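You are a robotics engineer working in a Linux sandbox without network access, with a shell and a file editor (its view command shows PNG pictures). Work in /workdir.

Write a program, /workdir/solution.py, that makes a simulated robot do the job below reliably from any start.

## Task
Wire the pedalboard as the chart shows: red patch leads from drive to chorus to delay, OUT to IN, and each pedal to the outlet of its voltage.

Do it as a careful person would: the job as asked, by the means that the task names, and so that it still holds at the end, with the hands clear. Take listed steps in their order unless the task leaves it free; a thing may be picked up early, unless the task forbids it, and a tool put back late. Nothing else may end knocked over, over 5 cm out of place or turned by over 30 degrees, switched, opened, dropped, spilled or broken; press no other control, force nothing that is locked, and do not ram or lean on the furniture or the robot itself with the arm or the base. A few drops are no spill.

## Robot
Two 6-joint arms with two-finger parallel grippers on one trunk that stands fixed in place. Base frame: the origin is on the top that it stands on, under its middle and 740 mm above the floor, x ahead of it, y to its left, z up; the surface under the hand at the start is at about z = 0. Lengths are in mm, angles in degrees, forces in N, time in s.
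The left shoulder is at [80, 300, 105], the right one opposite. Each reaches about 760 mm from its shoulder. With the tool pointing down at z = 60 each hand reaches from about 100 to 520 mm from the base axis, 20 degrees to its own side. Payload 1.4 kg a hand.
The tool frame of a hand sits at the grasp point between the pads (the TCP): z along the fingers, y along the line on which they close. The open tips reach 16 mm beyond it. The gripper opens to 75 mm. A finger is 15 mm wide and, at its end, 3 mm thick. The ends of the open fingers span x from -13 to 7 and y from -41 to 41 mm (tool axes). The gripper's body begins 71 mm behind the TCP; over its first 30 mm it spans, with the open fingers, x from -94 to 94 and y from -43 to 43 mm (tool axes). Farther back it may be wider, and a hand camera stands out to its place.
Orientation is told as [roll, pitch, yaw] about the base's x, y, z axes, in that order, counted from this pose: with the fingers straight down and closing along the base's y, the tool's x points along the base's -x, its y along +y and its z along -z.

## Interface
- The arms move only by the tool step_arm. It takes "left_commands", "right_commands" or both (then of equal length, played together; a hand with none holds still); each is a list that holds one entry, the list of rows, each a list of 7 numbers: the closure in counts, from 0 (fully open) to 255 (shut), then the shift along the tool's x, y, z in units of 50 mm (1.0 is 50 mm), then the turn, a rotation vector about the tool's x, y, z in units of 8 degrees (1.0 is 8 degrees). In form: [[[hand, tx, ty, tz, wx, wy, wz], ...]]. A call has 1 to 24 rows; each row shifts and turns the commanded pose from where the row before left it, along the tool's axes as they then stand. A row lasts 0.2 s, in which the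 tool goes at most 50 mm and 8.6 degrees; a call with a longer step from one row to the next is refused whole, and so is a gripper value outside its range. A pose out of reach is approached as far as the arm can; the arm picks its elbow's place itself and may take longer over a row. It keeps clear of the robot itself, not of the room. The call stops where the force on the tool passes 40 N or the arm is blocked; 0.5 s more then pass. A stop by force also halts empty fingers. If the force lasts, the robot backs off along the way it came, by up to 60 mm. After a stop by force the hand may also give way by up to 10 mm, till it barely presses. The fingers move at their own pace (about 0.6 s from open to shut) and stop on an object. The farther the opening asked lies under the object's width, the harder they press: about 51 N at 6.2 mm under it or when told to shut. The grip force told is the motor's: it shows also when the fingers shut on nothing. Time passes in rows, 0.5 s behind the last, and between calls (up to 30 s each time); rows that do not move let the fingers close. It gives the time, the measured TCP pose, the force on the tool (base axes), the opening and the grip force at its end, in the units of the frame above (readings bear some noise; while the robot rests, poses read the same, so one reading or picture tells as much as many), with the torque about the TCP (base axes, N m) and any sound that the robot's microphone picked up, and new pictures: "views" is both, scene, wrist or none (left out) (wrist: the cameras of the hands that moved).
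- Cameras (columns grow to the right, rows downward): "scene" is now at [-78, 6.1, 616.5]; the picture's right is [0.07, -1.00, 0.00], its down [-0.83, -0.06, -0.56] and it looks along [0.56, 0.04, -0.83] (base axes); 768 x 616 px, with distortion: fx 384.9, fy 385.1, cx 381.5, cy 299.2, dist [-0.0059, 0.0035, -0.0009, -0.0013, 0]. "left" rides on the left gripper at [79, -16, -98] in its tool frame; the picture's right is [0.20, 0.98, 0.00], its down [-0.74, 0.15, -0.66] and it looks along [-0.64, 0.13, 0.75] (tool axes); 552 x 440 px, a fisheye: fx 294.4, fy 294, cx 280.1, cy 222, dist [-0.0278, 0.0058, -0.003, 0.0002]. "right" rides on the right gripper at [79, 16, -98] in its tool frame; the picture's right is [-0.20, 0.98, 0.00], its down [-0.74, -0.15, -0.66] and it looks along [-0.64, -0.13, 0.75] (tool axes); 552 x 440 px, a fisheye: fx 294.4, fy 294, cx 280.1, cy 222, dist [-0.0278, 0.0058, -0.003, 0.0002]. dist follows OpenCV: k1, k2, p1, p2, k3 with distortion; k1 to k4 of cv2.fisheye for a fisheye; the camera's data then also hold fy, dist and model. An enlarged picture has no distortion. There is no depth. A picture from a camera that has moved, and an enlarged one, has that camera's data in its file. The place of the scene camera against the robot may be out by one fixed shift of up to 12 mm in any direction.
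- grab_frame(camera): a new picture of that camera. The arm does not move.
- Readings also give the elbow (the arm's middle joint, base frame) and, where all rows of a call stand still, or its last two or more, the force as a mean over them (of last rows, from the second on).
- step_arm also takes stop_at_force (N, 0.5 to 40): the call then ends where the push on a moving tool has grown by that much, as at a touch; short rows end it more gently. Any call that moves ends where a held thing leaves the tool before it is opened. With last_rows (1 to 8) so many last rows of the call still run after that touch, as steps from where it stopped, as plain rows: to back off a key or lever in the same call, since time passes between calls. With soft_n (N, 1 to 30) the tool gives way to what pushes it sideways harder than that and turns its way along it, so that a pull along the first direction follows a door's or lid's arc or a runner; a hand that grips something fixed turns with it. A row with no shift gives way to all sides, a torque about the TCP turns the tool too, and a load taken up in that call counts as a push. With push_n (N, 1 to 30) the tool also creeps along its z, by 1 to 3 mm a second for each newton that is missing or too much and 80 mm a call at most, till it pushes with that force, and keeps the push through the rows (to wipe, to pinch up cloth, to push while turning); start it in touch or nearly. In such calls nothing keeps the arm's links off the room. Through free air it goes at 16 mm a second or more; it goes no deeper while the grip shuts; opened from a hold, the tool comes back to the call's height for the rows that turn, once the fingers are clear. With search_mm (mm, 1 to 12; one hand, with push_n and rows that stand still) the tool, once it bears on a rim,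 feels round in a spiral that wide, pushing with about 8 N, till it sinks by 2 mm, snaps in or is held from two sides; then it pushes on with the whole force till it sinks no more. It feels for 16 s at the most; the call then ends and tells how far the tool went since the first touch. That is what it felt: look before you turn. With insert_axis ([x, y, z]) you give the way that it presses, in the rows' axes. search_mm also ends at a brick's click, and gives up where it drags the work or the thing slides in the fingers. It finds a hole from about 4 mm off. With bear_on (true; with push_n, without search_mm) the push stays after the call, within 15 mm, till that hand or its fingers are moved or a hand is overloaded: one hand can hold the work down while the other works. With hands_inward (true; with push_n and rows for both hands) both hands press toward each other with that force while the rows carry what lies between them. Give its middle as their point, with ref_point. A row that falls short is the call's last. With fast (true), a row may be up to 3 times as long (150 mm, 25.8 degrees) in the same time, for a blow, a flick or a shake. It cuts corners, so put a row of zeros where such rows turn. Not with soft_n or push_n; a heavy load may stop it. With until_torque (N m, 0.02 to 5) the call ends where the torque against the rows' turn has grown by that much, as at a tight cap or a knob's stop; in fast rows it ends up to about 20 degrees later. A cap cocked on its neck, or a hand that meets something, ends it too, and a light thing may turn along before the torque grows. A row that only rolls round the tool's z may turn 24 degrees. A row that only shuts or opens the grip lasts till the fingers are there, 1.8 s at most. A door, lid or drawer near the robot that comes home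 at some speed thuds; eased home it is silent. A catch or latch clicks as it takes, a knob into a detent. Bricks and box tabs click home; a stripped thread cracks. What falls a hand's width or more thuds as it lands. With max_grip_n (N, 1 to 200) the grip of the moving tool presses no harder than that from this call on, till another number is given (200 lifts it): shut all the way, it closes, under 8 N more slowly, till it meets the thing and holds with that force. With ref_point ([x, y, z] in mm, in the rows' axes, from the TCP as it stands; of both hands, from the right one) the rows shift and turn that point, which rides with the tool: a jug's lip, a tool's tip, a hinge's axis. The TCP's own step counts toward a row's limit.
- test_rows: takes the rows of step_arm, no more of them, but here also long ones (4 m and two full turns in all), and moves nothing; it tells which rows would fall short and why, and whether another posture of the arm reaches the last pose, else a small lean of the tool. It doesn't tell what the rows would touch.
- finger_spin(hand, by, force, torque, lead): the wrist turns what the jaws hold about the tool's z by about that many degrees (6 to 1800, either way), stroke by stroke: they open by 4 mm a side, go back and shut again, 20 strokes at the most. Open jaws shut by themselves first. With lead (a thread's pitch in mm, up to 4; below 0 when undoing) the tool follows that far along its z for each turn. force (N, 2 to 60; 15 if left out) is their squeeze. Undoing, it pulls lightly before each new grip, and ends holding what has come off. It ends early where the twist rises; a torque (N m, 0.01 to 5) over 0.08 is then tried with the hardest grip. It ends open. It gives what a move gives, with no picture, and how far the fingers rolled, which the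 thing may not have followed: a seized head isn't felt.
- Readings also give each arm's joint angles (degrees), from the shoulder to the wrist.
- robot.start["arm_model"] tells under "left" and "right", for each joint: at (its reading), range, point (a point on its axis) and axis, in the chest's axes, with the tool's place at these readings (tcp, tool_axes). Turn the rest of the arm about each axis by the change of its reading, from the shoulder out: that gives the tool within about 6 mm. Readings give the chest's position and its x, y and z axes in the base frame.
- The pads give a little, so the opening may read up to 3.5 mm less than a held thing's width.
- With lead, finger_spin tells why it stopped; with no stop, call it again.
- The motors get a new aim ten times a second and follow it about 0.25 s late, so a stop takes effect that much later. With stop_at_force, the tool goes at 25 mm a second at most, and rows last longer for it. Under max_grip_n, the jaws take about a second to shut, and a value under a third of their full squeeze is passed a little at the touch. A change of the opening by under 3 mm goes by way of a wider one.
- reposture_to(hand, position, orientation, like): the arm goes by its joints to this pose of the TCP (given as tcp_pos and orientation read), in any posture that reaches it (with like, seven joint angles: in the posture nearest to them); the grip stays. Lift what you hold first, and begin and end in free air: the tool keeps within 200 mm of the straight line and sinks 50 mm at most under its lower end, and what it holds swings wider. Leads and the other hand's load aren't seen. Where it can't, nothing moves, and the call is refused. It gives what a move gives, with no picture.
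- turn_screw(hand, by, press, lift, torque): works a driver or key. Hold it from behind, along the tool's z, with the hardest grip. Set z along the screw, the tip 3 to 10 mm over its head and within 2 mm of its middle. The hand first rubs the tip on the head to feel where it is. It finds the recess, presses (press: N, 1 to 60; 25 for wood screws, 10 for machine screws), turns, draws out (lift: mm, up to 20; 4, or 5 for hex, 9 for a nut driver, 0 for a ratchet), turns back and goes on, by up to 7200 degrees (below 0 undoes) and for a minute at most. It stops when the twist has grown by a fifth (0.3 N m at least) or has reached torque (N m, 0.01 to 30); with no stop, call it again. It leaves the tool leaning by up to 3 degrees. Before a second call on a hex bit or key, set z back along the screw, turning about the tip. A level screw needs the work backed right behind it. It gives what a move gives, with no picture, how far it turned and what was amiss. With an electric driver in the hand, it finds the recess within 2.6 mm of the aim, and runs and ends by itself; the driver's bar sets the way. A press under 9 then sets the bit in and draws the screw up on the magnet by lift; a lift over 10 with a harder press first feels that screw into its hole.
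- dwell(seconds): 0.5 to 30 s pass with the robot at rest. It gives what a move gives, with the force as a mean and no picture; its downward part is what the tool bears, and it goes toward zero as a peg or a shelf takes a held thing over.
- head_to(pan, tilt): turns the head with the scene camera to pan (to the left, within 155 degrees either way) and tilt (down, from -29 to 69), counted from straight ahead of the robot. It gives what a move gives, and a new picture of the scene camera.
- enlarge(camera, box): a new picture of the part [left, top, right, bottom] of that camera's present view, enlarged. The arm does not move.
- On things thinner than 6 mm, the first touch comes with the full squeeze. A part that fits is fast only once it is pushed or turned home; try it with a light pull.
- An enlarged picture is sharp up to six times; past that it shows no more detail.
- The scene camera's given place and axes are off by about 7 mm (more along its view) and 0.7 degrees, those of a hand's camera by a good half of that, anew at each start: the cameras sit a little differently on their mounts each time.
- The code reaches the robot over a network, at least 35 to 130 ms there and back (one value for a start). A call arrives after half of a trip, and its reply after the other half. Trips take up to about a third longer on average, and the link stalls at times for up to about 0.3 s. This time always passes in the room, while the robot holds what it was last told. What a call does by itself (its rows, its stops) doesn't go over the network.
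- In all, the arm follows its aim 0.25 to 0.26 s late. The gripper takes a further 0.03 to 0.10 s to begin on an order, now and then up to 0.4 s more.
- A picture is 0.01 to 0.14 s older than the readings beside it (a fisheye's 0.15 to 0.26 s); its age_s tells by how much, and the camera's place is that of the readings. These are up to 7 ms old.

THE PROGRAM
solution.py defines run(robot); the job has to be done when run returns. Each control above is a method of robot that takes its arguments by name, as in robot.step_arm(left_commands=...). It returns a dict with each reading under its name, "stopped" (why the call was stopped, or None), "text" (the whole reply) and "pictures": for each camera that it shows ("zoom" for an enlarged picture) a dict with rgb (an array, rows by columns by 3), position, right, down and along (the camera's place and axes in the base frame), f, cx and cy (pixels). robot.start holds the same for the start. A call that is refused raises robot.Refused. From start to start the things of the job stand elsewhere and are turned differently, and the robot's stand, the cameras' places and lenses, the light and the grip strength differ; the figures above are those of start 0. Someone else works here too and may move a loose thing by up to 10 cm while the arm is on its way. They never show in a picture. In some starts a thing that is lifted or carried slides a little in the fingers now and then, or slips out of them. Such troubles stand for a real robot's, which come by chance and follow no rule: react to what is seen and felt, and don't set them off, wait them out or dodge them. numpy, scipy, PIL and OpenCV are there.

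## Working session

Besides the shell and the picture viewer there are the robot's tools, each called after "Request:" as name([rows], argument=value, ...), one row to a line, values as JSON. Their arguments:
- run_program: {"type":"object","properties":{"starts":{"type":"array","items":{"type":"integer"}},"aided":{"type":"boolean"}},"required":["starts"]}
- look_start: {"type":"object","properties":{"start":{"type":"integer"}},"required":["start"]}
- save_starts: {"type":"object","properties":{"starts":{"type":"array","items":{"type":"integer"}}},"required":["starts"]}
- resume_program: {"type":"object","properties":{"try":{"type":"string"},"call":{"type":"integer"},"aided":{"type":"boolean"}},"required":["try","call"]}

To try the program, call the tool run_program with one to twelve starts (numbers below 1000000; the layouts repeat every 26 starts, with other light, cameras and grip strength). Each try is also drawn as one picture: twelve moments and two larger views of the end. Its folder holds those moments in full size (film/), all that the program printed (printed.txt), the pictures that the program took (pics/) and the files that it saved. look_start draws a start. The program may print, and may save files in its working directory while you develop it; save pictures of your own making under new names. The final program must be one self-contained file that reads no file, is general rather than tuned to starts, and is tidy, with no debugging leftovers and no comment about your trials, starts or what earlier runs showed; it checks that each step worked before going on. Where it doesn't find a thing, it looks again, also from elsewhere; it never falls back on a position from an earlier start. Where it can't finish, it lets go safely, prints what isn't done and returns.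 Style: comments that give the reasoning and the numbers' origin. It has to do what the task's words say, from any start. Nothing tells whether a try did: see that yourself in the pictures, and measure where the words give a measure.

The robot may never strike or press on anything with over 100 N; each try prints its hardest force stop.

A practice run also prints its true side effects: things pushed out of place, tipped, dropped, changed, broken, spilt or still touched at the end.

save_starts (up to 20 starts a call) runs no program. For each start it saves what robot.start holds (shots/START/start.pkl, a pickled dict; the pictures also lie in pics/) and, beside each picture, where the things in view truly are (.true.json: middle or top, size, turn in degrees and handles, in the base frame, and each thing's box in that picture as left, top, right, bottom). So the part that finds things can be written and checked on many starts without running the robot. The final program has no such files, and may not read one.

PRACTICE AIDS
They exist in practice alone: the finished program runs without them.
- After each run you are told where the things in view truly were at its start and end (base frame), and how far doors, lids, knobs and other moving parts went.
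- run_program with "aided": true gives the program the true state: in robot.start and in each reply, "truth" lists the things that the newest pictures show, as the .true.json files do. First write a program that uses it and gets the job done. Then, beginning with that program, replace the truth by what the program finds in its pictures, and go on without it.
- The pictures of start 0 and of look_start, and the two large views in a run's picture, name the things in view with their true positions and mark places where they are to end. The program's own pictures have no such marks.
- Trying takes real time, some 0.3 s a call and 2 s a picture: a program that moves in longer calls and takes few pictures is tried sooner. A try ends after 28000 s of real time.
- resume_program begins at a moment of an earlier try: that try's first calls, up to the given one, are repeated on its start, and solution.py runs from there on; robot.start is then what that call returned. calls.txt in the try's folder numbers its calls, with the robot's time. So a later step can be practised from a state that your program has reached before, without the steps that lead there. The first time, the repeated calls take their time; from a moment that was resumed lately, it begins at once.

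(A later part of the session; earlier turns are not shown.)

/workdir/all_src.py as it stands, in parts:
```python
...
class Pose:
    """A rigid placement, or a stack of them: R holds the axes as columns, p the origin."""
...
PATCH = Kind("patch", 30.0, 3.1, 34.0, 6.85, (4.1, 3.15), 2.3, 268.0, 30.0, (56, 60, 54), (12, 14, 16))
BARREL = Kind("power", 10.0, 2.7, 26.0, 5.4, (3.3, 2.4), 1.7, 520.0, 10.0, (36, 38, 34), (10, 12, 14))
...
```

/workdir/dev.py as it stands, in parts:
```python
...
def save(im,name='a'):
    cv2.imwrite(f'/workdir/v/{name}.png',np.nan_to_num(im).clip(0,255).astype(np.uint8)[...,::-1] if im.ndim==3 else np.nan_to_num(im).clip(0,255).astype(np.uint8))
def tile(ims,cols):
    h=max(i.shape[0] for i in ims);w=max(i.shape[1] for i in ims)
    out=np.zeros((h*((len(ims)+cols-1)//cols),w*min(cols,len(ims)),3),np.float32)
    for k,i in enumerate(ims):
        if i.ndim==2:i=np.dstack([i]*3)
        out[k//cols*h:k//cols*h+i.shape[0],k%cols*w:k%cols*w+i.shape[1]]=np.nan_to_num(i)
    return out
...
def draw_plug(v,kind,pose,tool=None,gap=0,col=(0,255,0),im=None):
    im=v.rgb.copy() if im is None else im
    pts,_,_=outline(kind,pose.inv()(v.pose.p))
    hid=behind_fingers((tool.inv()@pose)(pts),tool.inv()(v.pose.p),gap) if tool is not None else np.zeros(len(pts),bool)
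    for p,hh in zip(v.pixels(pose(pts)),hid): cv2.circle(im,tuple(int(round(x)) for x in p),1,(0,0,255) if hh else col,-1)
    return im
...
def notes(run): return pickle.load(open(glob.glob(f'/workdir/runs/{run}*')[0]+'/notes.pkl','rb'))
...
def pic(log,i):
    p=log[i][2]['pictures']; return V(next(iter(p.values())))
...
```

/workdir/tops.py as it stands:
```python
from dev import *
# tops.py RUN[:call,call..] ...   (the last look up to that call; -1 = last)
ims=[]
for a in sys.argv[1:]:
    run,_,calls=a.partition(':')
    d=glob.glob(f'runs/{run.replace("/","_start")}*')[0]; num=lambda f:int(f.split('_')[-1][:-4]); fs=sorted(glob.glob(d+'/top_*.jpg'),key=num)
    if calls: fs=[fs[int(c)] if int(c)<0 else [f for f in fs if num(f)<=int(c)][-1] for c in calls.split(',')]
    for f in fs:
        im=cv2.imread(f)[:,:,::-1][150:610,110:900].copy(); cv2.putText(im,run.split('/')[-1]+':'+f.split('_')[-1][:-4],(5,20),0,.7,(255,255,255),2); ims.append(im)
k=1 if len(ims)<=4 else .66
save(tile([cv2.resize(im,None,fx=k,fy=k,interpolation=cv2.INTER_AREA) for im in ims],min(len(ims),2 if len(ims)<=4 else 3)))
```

```bash
cd /workdir && grep -v "sight\|   fit\|   gap\|   down\|look base\|before\|cable at\|towed" runs/019_start110/out.txt | cut -c1-170 | sed -n '/^\[638 /,$p' | tail -50; ls runs/019_start110 | head -80 | tr '\n' ' '
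```

```text
[638 836s] SETBACK the right hand holds 0.0 mm instead of 10.8
[648 842s] STEP plug 8 [-184.6   87.1] -94 left cost 22.7 ('chorus', 1) ('pitch', 20, '')
[656 859s]    tip [-29.9   0.6  30.4   0.1   0.4  -0.8] [-5.4  1.3 -2.3] 9.6
[659 860s]    tip [-16.4   0.6   1.9   0.   -0.2   0.1] [-0.8 -0.7  2.7] 9.6
[661 864s]    entered [ 1.7 -0.4  2.1]
[662 867s]    rubbed [ 4.2 -0.3  2.5]
[665 868s]    tip [-8.2  0.6  4.4 -0.7 -2.7  0.5] [ 4.7 -0.8 -0.4] 9.6
[667 872s]    entered [0.6 0.1 1. ]
[668 875s]    rubbed [4.2 0.6 2.5]
[671 876s]    tip [-7.1  0.6  5.4 -0.1 -3.2  0.5] [ 5.  -0.8  0.9] 9.6
[673 880s]    entered [-0.3 -0.1  0.8]
[674 883s]    rubbed [2.1 0.4 3.3]
[679 892s] SETBACK the power plug doesn't enter its socket
[689 896s] STEP plug 8 [-120.4  216.1] -35 left cost 6.0 ('chorus', 1) ('pitch', 20, '')
[696 909s]    tip [-27.3   1.7  31.2   0.2   0.1  -0.2] [-3.5  2.6 -1.9] 9.5
[699 911s]    tip [-18.6  -1.5  -1.3   0.1   0.9   0.1] [-0.9 -0.9  2.2] 9.5
[702 916s]    entered [ 3.6  0.3 -0.2]
[703 918s]    pushed 10 [13.7 -0.   0.4] [-17.6   1.5  -1.4] snap None
[712 924s]    depth ('drive', 2) 0.33 [ 0.1 -0.4  1.1  0.  -1.7  0.2]
[712 924s]    depth ('drive', 1) 0.37 [-0.3 -0.3  0.1  0.  -0.4  0.6]
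[713 924s]    depth ('chorus', 2) 0.33 [-0.8  0.2  0.1  0.  -0.2  0.6]
[713 924s]    depth ('chorus', 0) 0.29 [-0.8 -0.5  0.4  0.  -0.5 -0.3]
[713 924s]    depth ('chorus', 1) 0.36 [ 0.2 -0.3 -0.2  0.   0.2  0. ]
[714 924s]    depth ('delay', 0) 0.33 [-0.6  0.5  0.7  0.  -0.8  0.7]
[714 924s]    depth ('delay', 1) 0.36 [-0.4  0.1  0.1  0.  -0.7  1.6]
[715 924s]    depth ('supply', 2) 0.37 [-1.7  0.1 -0.3  0.   0.7 -0. ]
[715 924s]    depth ('supply', 1) 0.44 [-0.2 -0.2  0.2  0.  -0.5 -0.1]
[715 924s]    depth ('supply', 0) 0.22 [ 8.  -0.3 -0.4  0.   0.9 -0.3]
[715 924s] DONE
calls.txt film film.png log.pkl notes.pkl out.txt pics printed.txt solution.py top_026.jpg top_056.jpg top_087.jpg top_119.jpg top_145.jpg top_158.jpg top_183.jpg top_207.jpg top_230.jpg top_255.jpg top_283.jpg top_298.jpg top_322.jpg top_361.jpg top_398.jpg top_435.jpg top_459.jpg top_483.jpg top_508.jpg top_532.jpg top_544.jpg top_557.jpg top_571.jpg top_586.jpg top_601.jpg top_616.jpg top_631.jpg top_645.jpg top_686.jpg top_711.jpg top_715.jpg 
```

```bash
cd /workdir && python tops.py 019/110:322,361,435,532
```

```text
(no output)
```

View /workdir/v/a.png

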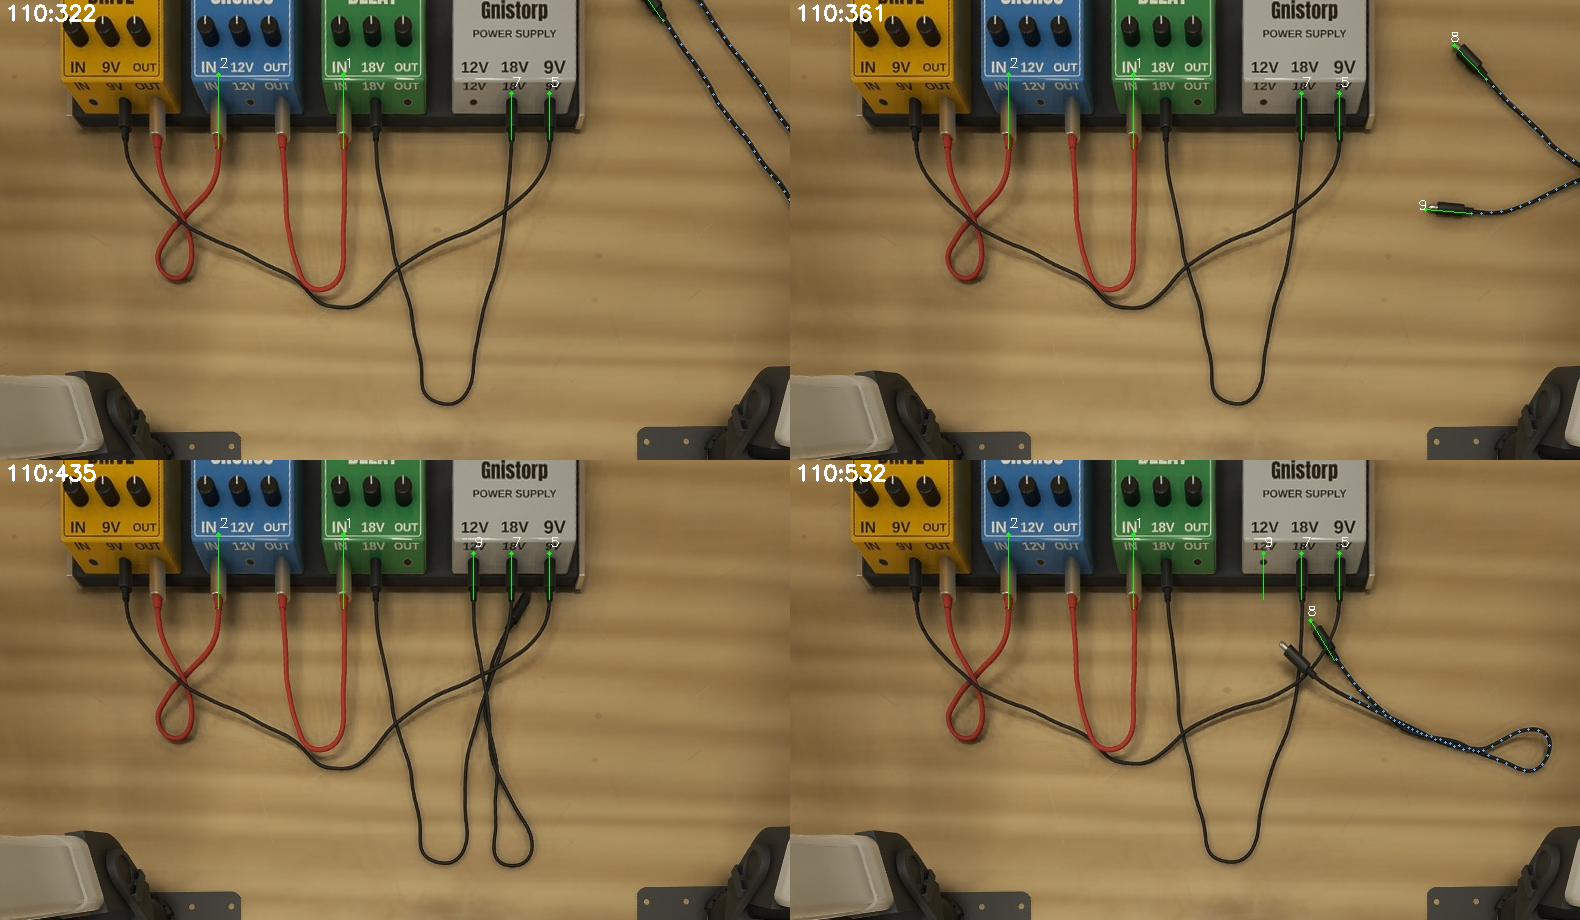

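```bash
cd /workdir; grep "STEP\|SETBACK\|tips\|SEARCH\|errors" runs/019_start107/out.txt | cut -c1-150 | head -50
```

```text
[9 12s]    tips None
[12 14s]    tips None
[15 17s]    tips [-1.7 -0.1 -5. ]
[15 17s]    errors [-0.3 -0.1  0.7  1.9 -1.8 -2.3  7.9  4.4 -0.4]
[19 22s]    tips None
[22 25s]    tips None
[25 28s]    tips [ 3.2 -6.5 -0.9]
[25 28s]    errors [  0.   -0.5  -0.1  -1.8   0.2   0.5 -13.6   1.8  -0.8]
[29 30s] STEP plug 6 [-68.6  -6.8] 90 right cost 0.9 ('supply', 1) ('pitch', 20, '')
[51 58s] STEP tow 7 [-26.8  -9.2] 85 right cost 6.7 ([-74.0, -135.0], 55) ([-39.0, -231.0], [-195.0, -321.0])
[67 84s] STEP plug 7 [ -78.8 -122.7] 67 right cost 0.0 ('delay', 1) ('pitch', 20, '')
[92 117s] STEP plug 1 [-172.4   86.2] -61 left cost 3.3 ('delay', 0) ('pitch', 20, '')
[117 150s] STEP plug 0 [-139.8  103.9] 74 right cost 0.0 ('chorus', 2) ('pitch', 20, '')
[146 190s] STEP plug 3 [-161.9  220.5] -95 left cost 16.2 ('chorus', 0) ('pitch', 20, '')
[171 224s] STEP plug 2 [-105.1  206.4] 57 left cost 0.0 ('drive', 2) ('pitch', 20, '')
[198 256s] STEP plug 5 [-167.4  -82. ] 78 right cost 3.3 ('supply', 2) ('pitch', 20, '')
[228 307s] SETBACK the power plug doesn't enter its socket
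[240 314s] STEP plug 5 [-189.9  -58.2] 80 right cost 4.4 ('supply', 2) ('pitch', 20, '')
[273 356s] STEP reseat ('supply', 2) 3.8873335518808823
[298 384s] STEP reseat ('supply', 2) 7.449896695734104
[313 404s] STEP carry 4 [-129.   -93.4] 74 right cost 6.2 ([-130.0, -65.0], 0) ('pitch', 20, '')
[330 426s] STEP plug 4 [-117.6  -48.2] 29 left cost 0.0 ('drive', 1) ('pitch', 20, '')
[354 455s] STEP plug 8 [ 214.7 -284.8] -17 right cost 6.3 ('supply', 0) ('pitch', 30, '')
[358 464s] SETBACK the right hand holds 0.2 mm instead of 10.8
[367 470s] STEP plug 8 [ 215.  -284.5] -17 right cost 11.6 ('supply', 0) ('pitch', 30, '')
[371 479s] SETBACK the right hand holds 7.6 mm instead of 10.8
[379 485s] STEP tow 8 [ 213.7 -285.5] -16 right cost 14.9 ([178.0, -275.0], -3) ([-69.0, -159.0], [-125.0, -216.0])
[384 497s] SETBACK the right hand holds 0.0 mm instead of 3.4
[392 504s] STEP tow 8 [ 213.7 -285.5] -16 right cost 16.6 ([182.0, -274.0], -3) ([-77.0, -142.0], [-133.0, -199.0])
[396 514s] SETBACK the right hand holds 0.2 mm instead of 3.4
[404 521s] STEP tow 9 [ 210.3 -242.7] -23 right cost 26.0 ([158.0, -230.0], -7) ([-82.0, -122.0], [-157.0, -196.0])
[408 531s] SETBACK the right hand holds 0.0 mm instead of 3.4
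[416 538s] STEP tow 8 [ 213.6 -285.5] -16 right cost 18.8 ([177.0, -271.0], 0) ([-87.0, -106.0], [-161.0, -181.0])
[420 548s] SETBACK the right hand holds 0.3 mm instead of 3.4
[428 555s] STEP tow 8 [ 213.7 -285.5] -16 right cost 20.5 ([181.0, -271.0], -1) ([-90.0, -89.0], [-165.0, -163.0])
[432 565s] SETBACK the right hand holds 0.0 mm instead of 3.4
[441 572s] STEP plug 8 [ 213.5 -285.3] -17 right cost 17.6 ('supply', 0) ('pitch', 30, '')
[447 585s] SETBACK the right arm was stopped (stopped in row 3 (right hand): the held thing left the tool; the commanded pose is now the measured one)
[456 590s] STEP plug 8 [ 210.9 -294.7] -31 right cost 21.9 ('supply', 0) ('pitch', 30, '')
[458 597s] SETBACK the right arm was held back
[467 603s] STEP tow 8 [ 215.7 -295.3] -33 right cost 24.4 ([152.0, -280.0], -13) ([-79.0, -161.0], [-171.0, -253.0])
[483 627s] STEP carry 8 [ 216.1 -295.6] -33 right cost 26.2 ([-70.0, -335.0], -40) ('pitch', 30, '')
[487 637s] SETBACK the right hand holds 5.2 mm instead of 10.8
[496 642s] STEP plug 8 [ 221.9 -302.7] -31 right cost 18.4 ('supply', 0) ('pitch', 30, '')
[516 676s] SETBACK the hand camera doesn't find the board where it was
[526 680s] STEP carry 8 [ -74.9 -342. ] -73 right cost 7.9 ([-70.0, -335.0], -60) ('pitch', 20, '')
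[543 699s] STEP carry 8 [ -78.6 -334.9] -68 right cost 9.3 ([-85.0, -335.0], -60) ('pitch', 20, '')
[560 718s] STEP plug 8 [ -89.7 -338.7] -79 right cost 10.7 ('supply', 0) ('pitch', 20, '')
[585 753s] STEP tow 9 [ 209.3 -241.8] -25 right cost 34.0 ([180.0, -230.0], -13) ([-98.0, -79.0], [-154.0, -135.0])
[589 762s] SETBACK the right hand holds 0.1 mm instead of 3.4
```

```bash
cd /workdir && grep "STEP\|SETBACK\|tips\|SEARCH\|errors" runs/019_start109/out.txt | cut -c1-150 | head -60
```

```text
[9 12s]    tips None
[12 14s]    tips None
[15 17s]    tips None
[18 19s]    tips [-0.1 -1.5 -5.9]
[18 19s]    errors [ 0.3 -0.6  1.2  2.1  1.  -0.5 10.9  5.6 -2.5]
[22 24s]    tips None
[25 27s]    tips None
[28 29s]    tips [-1.2  3.  -1.8]
[28 29s]    errors [ 0.5  0.2  0.9  2.5  2.4 -2.7 12.7  9.6 -0.9]
[30 32s] STEP tow 7 [-71.8 -39.2] 78 right cost 4.0 ([-84.0, -93.0], 76) ([-82.0, -90.0], [-96.0, -143.0])
[45 49s] STEP plug 0 [-205.3   84.7] -89 left cost 1.1 ('delay', 0) ('pitch', 20, '')
[69 82s] STEP plug 1 [-155.9  105.7] 82 right cost 0.0 ('chorus', 2) ('pitch', 20, '')
[95 117s] STEP plug 3 [-83.1 142.1] -101 left cost 11.4 ('chorus', 0) ('pitch', 20, '')
[121 152s] STEP plug 2 [-85.3 194. ] 46 left cost 0.0 ('drive', 2) ('pitch', 20, '')
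[145 182s] STEP plug 7 [-84.5 -88.8] 69 right cost 2.1 ('supply', 2) ('pitch', 20, '')
[171 216s] STEP tow 6 [-33.3 -54. ] 72 right cost 6.0 ([-99.0, -95.0], 9) ([-47.0, -106.0], [-152.0, -106.0])
[176 229s] SETBACK the right arm was stopped (stopped in row 6 (right hand): the held thing left the tool; the commanded pose is now the measured one)
[184 235s] STEP carry 6 [-35.7 -54.6] 70 right cost 5.3 ([-85.0, -65.0], -20) ('pitch', 20, '')
[201 258s] STEP plug 6 [-80.2 -57. ] 6 left cost 0.0 ('drive', 1) ('pitch', 20, '')
[214 280s] SETBACK the grip is too near the tip for the plug to go home
[224 284s] STEP plug 6 [-91.7 -59.9] -7 left cost 5.5 ('drive', 1) ('pitch', 20, '')
[237 307s] SETBACK the grip is too near the tip for the plug to go home
[247 311s] STEP tow 6 [-88.1 -61.4] -9 left cost 5.3 ([-118.0, -61.0], -8) ([-130.0, -60.0], [-160.0, -60.0])
[262 329s] STEP plug 6 [-141.1  -24.3] 17 left cost 5.1 ('drive', 1) ('pitch', 20, '')
[295 370s] STEP plug 4 [-211.5 -122.4] 127 right cost 5.2 ('supply', 0) ('pitch', 20, '')
[329 416s] STEP plug 5 [-169.   -79.6] 152 right cost 1.1 ('chorus', 1) ('pitch', 30, '')
[357 457s] STEP plug 9 [   4.3 -292.3] -69 right cost 6.1 ('supply', 1) ('pitch', 20, '')
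[370 482s] SETBACK the grip is too near the tip for the plug to go home
[382 487s] STEP plug 9 [ -68.1 -265.8] -57 right cost 3.5 ('supply', 1) ('pitch', 20, '')
[395 509s] SETBACK the grip is too near the tip for the plug to go home
[407 514s] STEP plug 9 [ -62.2 -248.1] -48 right cost 5.0 ('supply', 1) ('pitch', 20, '')
[432 543s] STEP plug 8 [   0.2 -293.2] -80 right cost 6.1 ('delay', 1) ('pitch', 20, '')
[436 553s] SETBACK the right hand holds 0.0 mm instead of 10.8
[445 559s] STEP carry 8 [  -5.  -295.2] -87 right cost 3.8 ([-70.0, -350.0], -80) ('pitch', -20, 'rev')
[462 580s] STEP plug 8 [ -64.3 -344.3] -82 right cost 1.5 ('delay', 1) ('pitch', 20, '')
[466 589s] SETBACK the right hand holds 0.0 mm instead of 10.8
[476 595s] STEP tow 8 [ -74.8 -341.8] -93 right cost 4.3 ([-76.0, -316.0], -74) ([-68.0, -299.0], [-83.0, -273.0])
[480 605s] SETBACK the right hand holds 0.0 mm instead of 3.4
[490 612s] STEP tow 8 [ -72.1 -340.7] -91 right cost 5.8 ([-71.0, -322.0], -73) ([-54.0, -270.0], [-75.0, -249.0])
[494 622s] SETBACK the right hand holds 0.0 mm instead of 3.4
[504 628s] STEP plug 8 [ -72.2 -339.7] -92 right cost 7.0 ('delay', 1) ('pitch', 20, '')
[510 640s] SETBACK the right arm was held back
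[520 646s] STEP plug 8 [ -42.3 -339.8] -87 right cost 4.5 ('delay', 1) ('pitch', 20, '')
[556 706s] SETBACK the power plug doesn't enter its socket
[564 711s] STEP carry 8 [ -48.5 -348.5] -115 right cost 6.0 ([-175.0, -215.0], -100) ('pitch', -20, 'rev')
[581 731s] STEP plug 8 [-182.8 -230.9] -115 left cost 6.0 ('delay', 1) ('pitch', 20, '')
[584 741s] SETBACK the power plug isn't where it should be
[594 748s] STEP carry 8 [-182.7 -234.9] -116 right cost 6.5 ([-205.0, -230.0], -100) ('pitch', -20, 'rev')
[611 768s] STEP tow 8 [-209.1 -227.7] -120 right cost 7.0 ([-186.0, -209.0], -116) ([-173.0, -200.0], [-152.0, -179.0])
[616 781s] SETBACK the right hand holds 0.2 mm instead of 3.4
[627 790s] STEP plug 8 [-203.2 -223.8] -119 left cost 7.5 ('delay', 1) ('pitch', 20, '')
[630 800s] SETBACK the power plug isn't where it should be
[640 808s] STEP tow 8 [-203.1 -221. ] -116 right cost 8.7 ([-175.0, -216.0], -107) ([-136.0, -215.0], [-110.0, -200.0])
[655 823s] STEP carry 8 [-177.  -219.8] -119 right cost 11.9 ([-190.0, -215.0], -100) ('pitch', -20, 'rev')
[672 843s] STEP tow 8 [-201.3 -215. ] -116 right cost 10.0 ([-174.0, -205.0], -110) ([-152.0, -200.0], [-126.0, -185.0])
[676 852s] SETBACK the right hand holds 0.0 mm instead of 3.4
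[686 857s] STEP plug 8 [-199.3 -218. ] -125 left cost 13.0 ('delay', 1) ('pitch', 20, '')
[691 870s] SETBACK the left hand holds 0.0 mm instead of 10.8
[701 877s] STEP tow 8 [-198.8 -218.8] -117 right cost 11.7 ([-171.0, -212.0], -109) ([-139.0, -209.0], [-113.0, -194.0])
[716 892s] STEP carry 8 [-168.  -213.1] -128 right cost 14.0 ([-175.0, -215.0], -100) ('pitch', -20, 'rev')
```

```bash
cd /workdir && python tops.py 019/109:201,432,581 019/107:354
```

```text
(no output)
```

View /workdir/v/a.png

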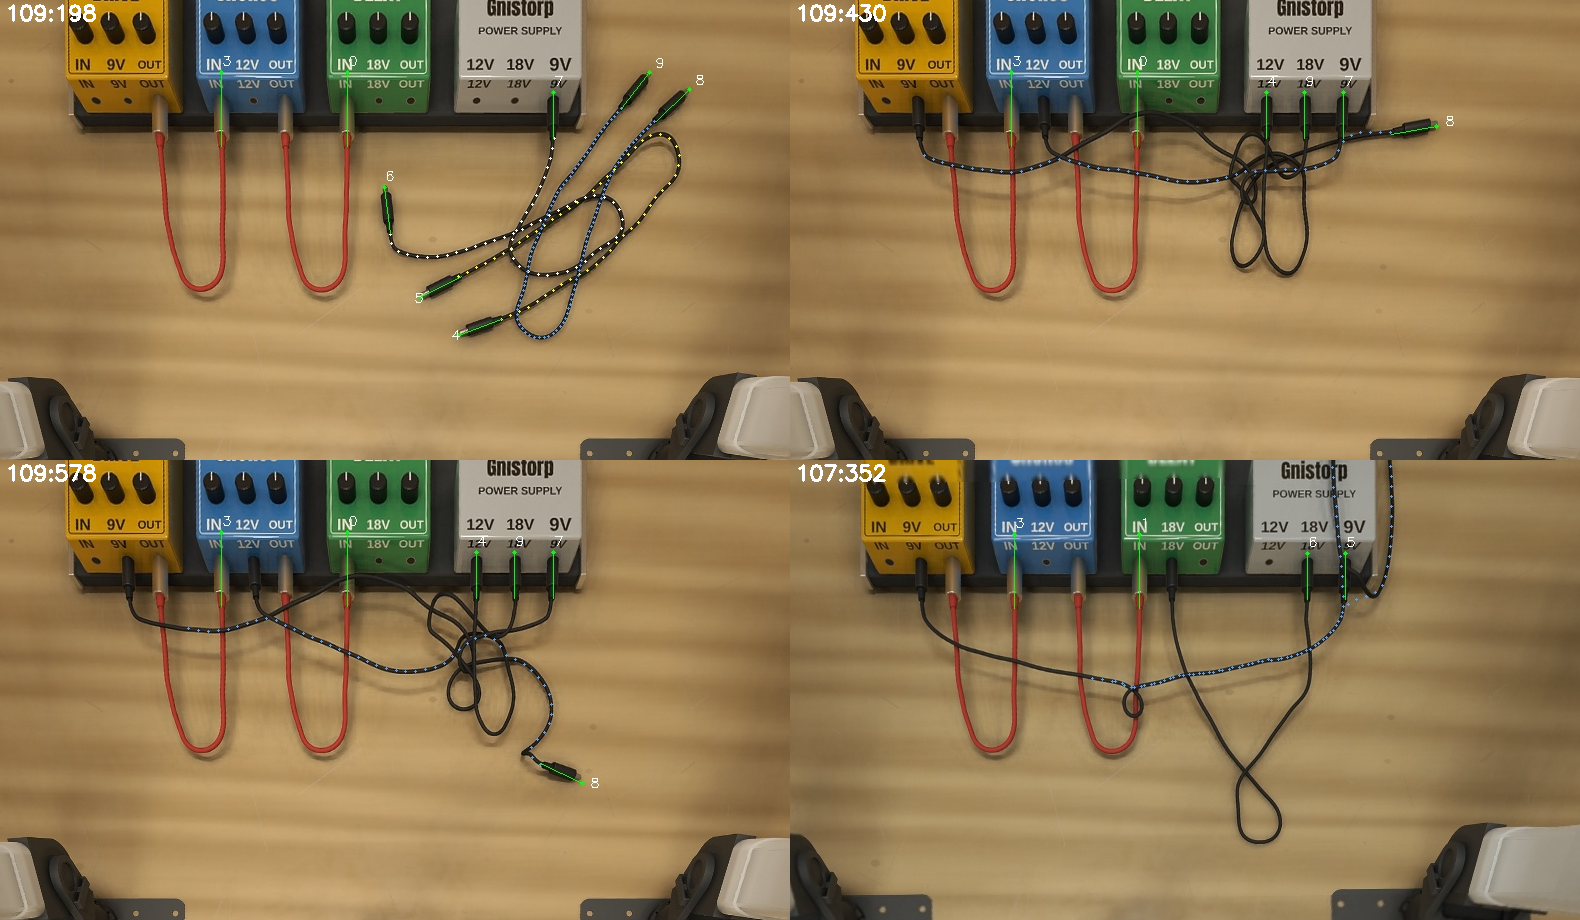

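```bash
cd /workdir && cat m26.py; ls set | head; ls shots | tr '\n' ' '; cat mkset.py | head -40
```

```text
from dev import *
ims=[]
for n in range(26):
    s=View(loadpic(f'shots/{n}/pics/000_scene.png')); B=find_board(s); s.pose=B.inv()@s.told; coarse_register(s,[12]*3+[.8]*3)
    g=grid([-20,-70,3],-Y,-X,440,270,1.7); im=np.nan_to_num(s.sample(g)); cv2.putText(im,str(n),(5,22),0,.8,(255,255,255),2); ims.append(im)
save(tile(ims[:12],3),'a'); save(tile(ims[12:],3),'b')
015_52_026.pkl
015_52_026.png
015_52_039.pkl
015_52_039.png
015_52_050.pkl
015_52_050.png
015_52_064.pkl
015_52_064.png
015_52_075.pkl
015_52_075.png
0 1 10 11 12 13 14 15 16 17 18 19 2 20 21 22 23 24 25 26 27 28 3 4 5 6 7 8 9 # labelled set: overhead rgb + true loose plugs in W for every look of the given aided runs
from d3 import *
import re
os.makedirs('set',exist_ok=True)
def true_plugs(b):
    th=b.truth['things'] if isinstance(b.truth,dict) else b.truth
    global B,yaw
    for t in [t for t in th if t['name']=='pedalboard']:
        yaw=(t['yaw']+90+90)%180-90; B=(Pose(turn(yaw*Z),[*t['centre'][:2],0])@Pose(p=[-62,0,0])).inv()
    out=[];lead=-1
    for t in th:
        if 'lead' in t['name']: lead+=1
        if 'plug' in t['name']: out.append((t['name'][0],lead,*B(t['centre']),t.get('yaw',0)-yaw,t.get('tilt',0)))
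    return out
if __name__=='__main__':
  for d in sorted(glob.glob(f'runs/{sys.argv[1]}_*')):
    run=d[5:].replace('_start','/')
    for n in sorted(int(f.split('_')[-1][:-4]) for f in glob.glob(d+'/top_*.jpg')):
        import d3; d3.identify=lambda *a:None
        b=bench_at(run,n)
        if not b.truth: continue
        cv2.imwrite(f'set/{run.replace("/","_")}_{n:03d}.png',(b.overhead.rgb-3).clip(0,255).round().astype(np.uint8))
        pickle.dump(dict(plugs=true_plugs(b),eye=b.scene.pose.p,sockets=[e.socket for e in b.ends]),open(f'set/{run.replace("/","_")}_{n:03d}.pkl','wb'))
```

```bash
cd /workdir && python m26.py
```

```text
(no output)
```

View /workdir/v/a.png

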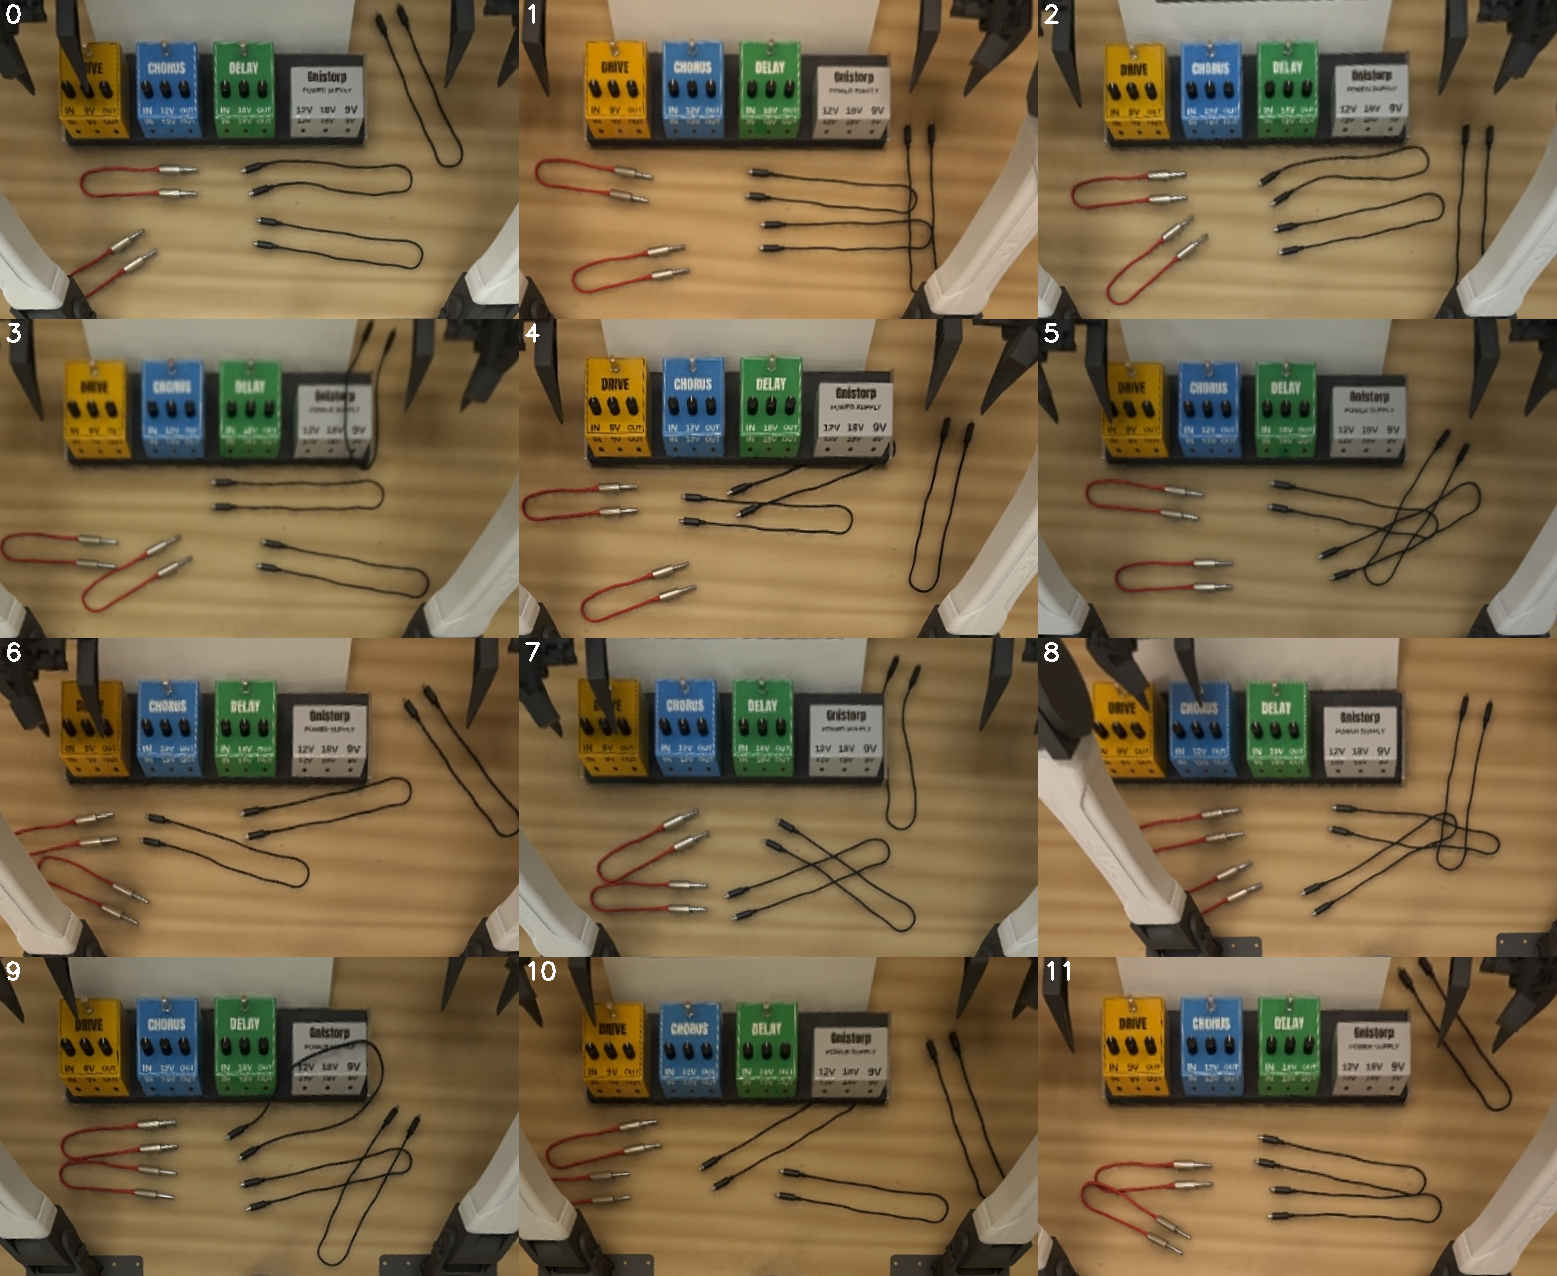

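View /workdir/v/b.png

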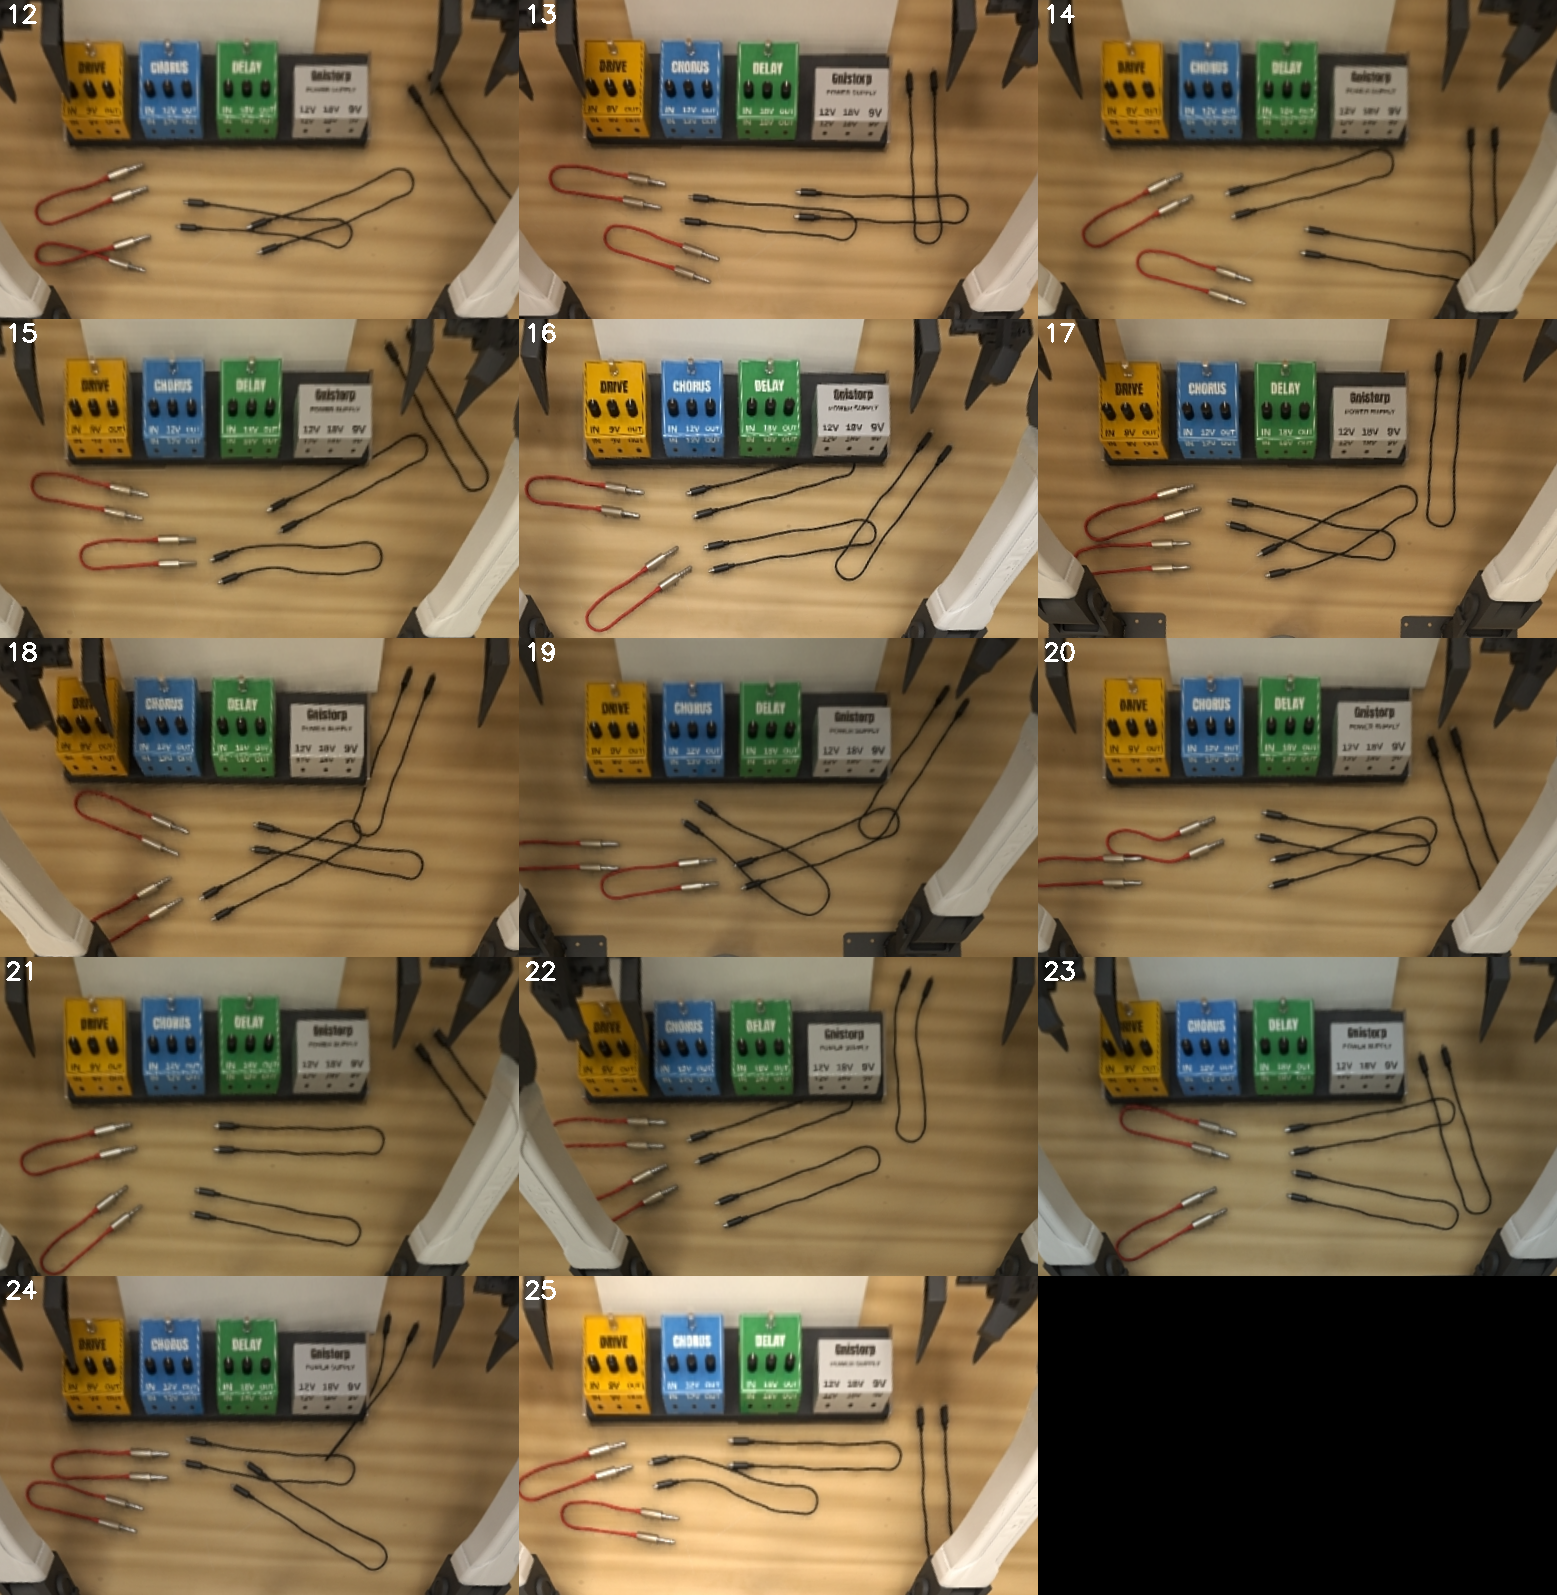

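```bash
cd /workdir && cat > fits.py <<'E'
from dev import *
# fits.py RUN:call,call ...  the close look nearest before each call, with guess (blue) and fit (green)
ims=[]
for a in sys.argv[1:]:
    run,_,calls=a.partition(':'); run=run.replace('/','_start'); log=loadlog(run); nts=[x for x in notes(run) if x[0]=='fit']
    for c in map(int,calls.split(',')):
        _,n,k=[x for x in nts if x[1]<=c][-1]
        v=pic(log,n); v.pose=Pose(*k['view']); kind=PATCH if k['kind']=='patch' else BARREL
        im=draw_plug(v,kind,Pose(*k['guess']),col=(80,160,255)); im=draw_plug(v,kind,Pose(*k['plug']),Pose(*k['tool']),k['gap'],im=im)
        im=cv2.resize(im,(390,390*im.shape[0]//im.shape[1]),interpolation=cv2.INTER_AREA)
        cv2.putText(im,f'{run[9:]}:{n}',(5,20),0,.6,(255,255,255),2); ims.append(im)
save(tile(ims,4))
E
python fits.py 019/109:436,466,584,630,214,370 019/110:537,564,624,638 019/107:358,371; grep -A4 "^\[\(432\|462\|201\|357\) " runs/019_start109/out.txt | cut -c1-150;  grep -A4 "^\[\(533\|560\|619\) " runs/019_start110/out.txt | cut -c1-150
```

```text
[201 258s] STEP plug 6 [-80.2 -57. ] 6 left cost 0.0 ('drive', 1) ('pitch', 20, '')
[203 264s]    fit 0.57 [ 2.7 -2.4  0.3] [0.  0.6 0.2]
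[204 266s]    down [ 2.9 -0.4  1.8 -0.3 -0.   0.5] [-0.3 -0.4  2.6]
[206 268s]    gap 9.6
[208 271s]    sight left 7 [ 0.  -0.9 -0.7 -0.5 -0.3  0. ]
--
[357 457s] STEP plug 9 [   4.3 -292.3] -69 right cost 6.1 ('supply', 1) ('pitch', 20, '')
[359 464s]    fit 0.58 [ 2.6  0.2 -3.3] [-0.   0.2 -0.8]
[360 466s]    down [14.8  4.4  0.5  0.2 -1.2  2.3] [-0.3  0.5  3. ]
[362 468s]    gap 9.6
[364 472s]    sight right 10 [-0.1  0.   1.2  0.4 -0.2 -0.3]
--
[432 543s] STEP plug 8 [   0.2 -293.2] -80 right cost 6.1 ('delay', 1) ('pitch', 20, '')
[434 550s]    fit 0.55 [ 4.2  1.  -2.4] [0.  0.6 0.4]
[435 552s]    down [ 5.1  4.   6.8 -0.5 -0.2  2.2] [-1.2  1.   5.4]
[436 553s] SETBACK the right hand holds 0.0 mm instead of 10.8
[443 559s] look base [-403.3  -57.1] -0.3 [None, None, None, None, None, None, None, None, 1.0, None]
--
[462 580s] STEP plug 8 [ -64.3 -344.3] -82 right cost 1.5 ('delay', 1) ('pitch', 20, '')
[464 586s]    fit 0.59 [ 5.3  0.5 -1.9] [-0.   0.3  1.8]
[465 588s]    down [ 7.2  0.4  8.7 -0.3  0.1  2.1] [ 0.4  1.6 10.9]
[466 589s] SETBACK the right hand holds 0.0 mm instead of 10.8
[473 595s] look base [-403.2  -57.1] -0.3 [None, None, None, None, None, None, None, None, 1.0, None]
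[533 698s] STEP carry 8 [ -50.1 -202.4] 31 right cost 15.4 ([-85.0, -80.0], 0) ('pitch', 20, '')
[535 703s]    fit 0.44 [ 1.   1.3 -1.4] [ 0.   2.1 -0.1]
[536 705s]    down [-2.4 -0.3  7.4  0.1  0.1 -0.3] [-1.6 -0.4  6.5]
[537 708s] SETBACK the right hand holds 0.0 mm instead of 10.8
[544 713s] look base [-384.2 -101.8] -0.2 [None, None, None, None, None, None, None, None, 0.98, None]
--
[560 732s] STEP plug 8 [-138.  -179.7] -24 left cost 17.9 ('chorus', 1) ('pitch', 20, '')
[562 738s]    fit 0.57 [-0.2 -2.9  2.3] [-0.   1.2 -1. ]
[563 740s]    down [-1.1 -0.4 10.1 -0.3 -0.2 -0.4] [ 1.2 -2.5  8.5]
[564 741s] SETBACK the left hand holds 0.0 mm instead of 10.8
[571 746s] look base [-384.2 -101.8] -0.2 [None, None, None, None, None, None, None, None, 0.77, None]
--
[619 802s] STEP plug 8 [-187.6   92.4] -100 left cost 18.8 ('chorus', 1) ('pitch', 20, '')
[622 811s]    fit 0.52 [ 0.8 -0.5 -0.9] [0.  1.3 0.8]
[623 813s]    down [11.   0.7  2.3  0.4 -2.1  0.4] [1.7 1.  2.6]
[624 818s] SETBACK the left hand holds 20.1 mm instead of 10.8
[631 826s] look base [-384.2 -101.8] -0.2 [None, None, None, None, None, None, None, None, 0.95, None]
```

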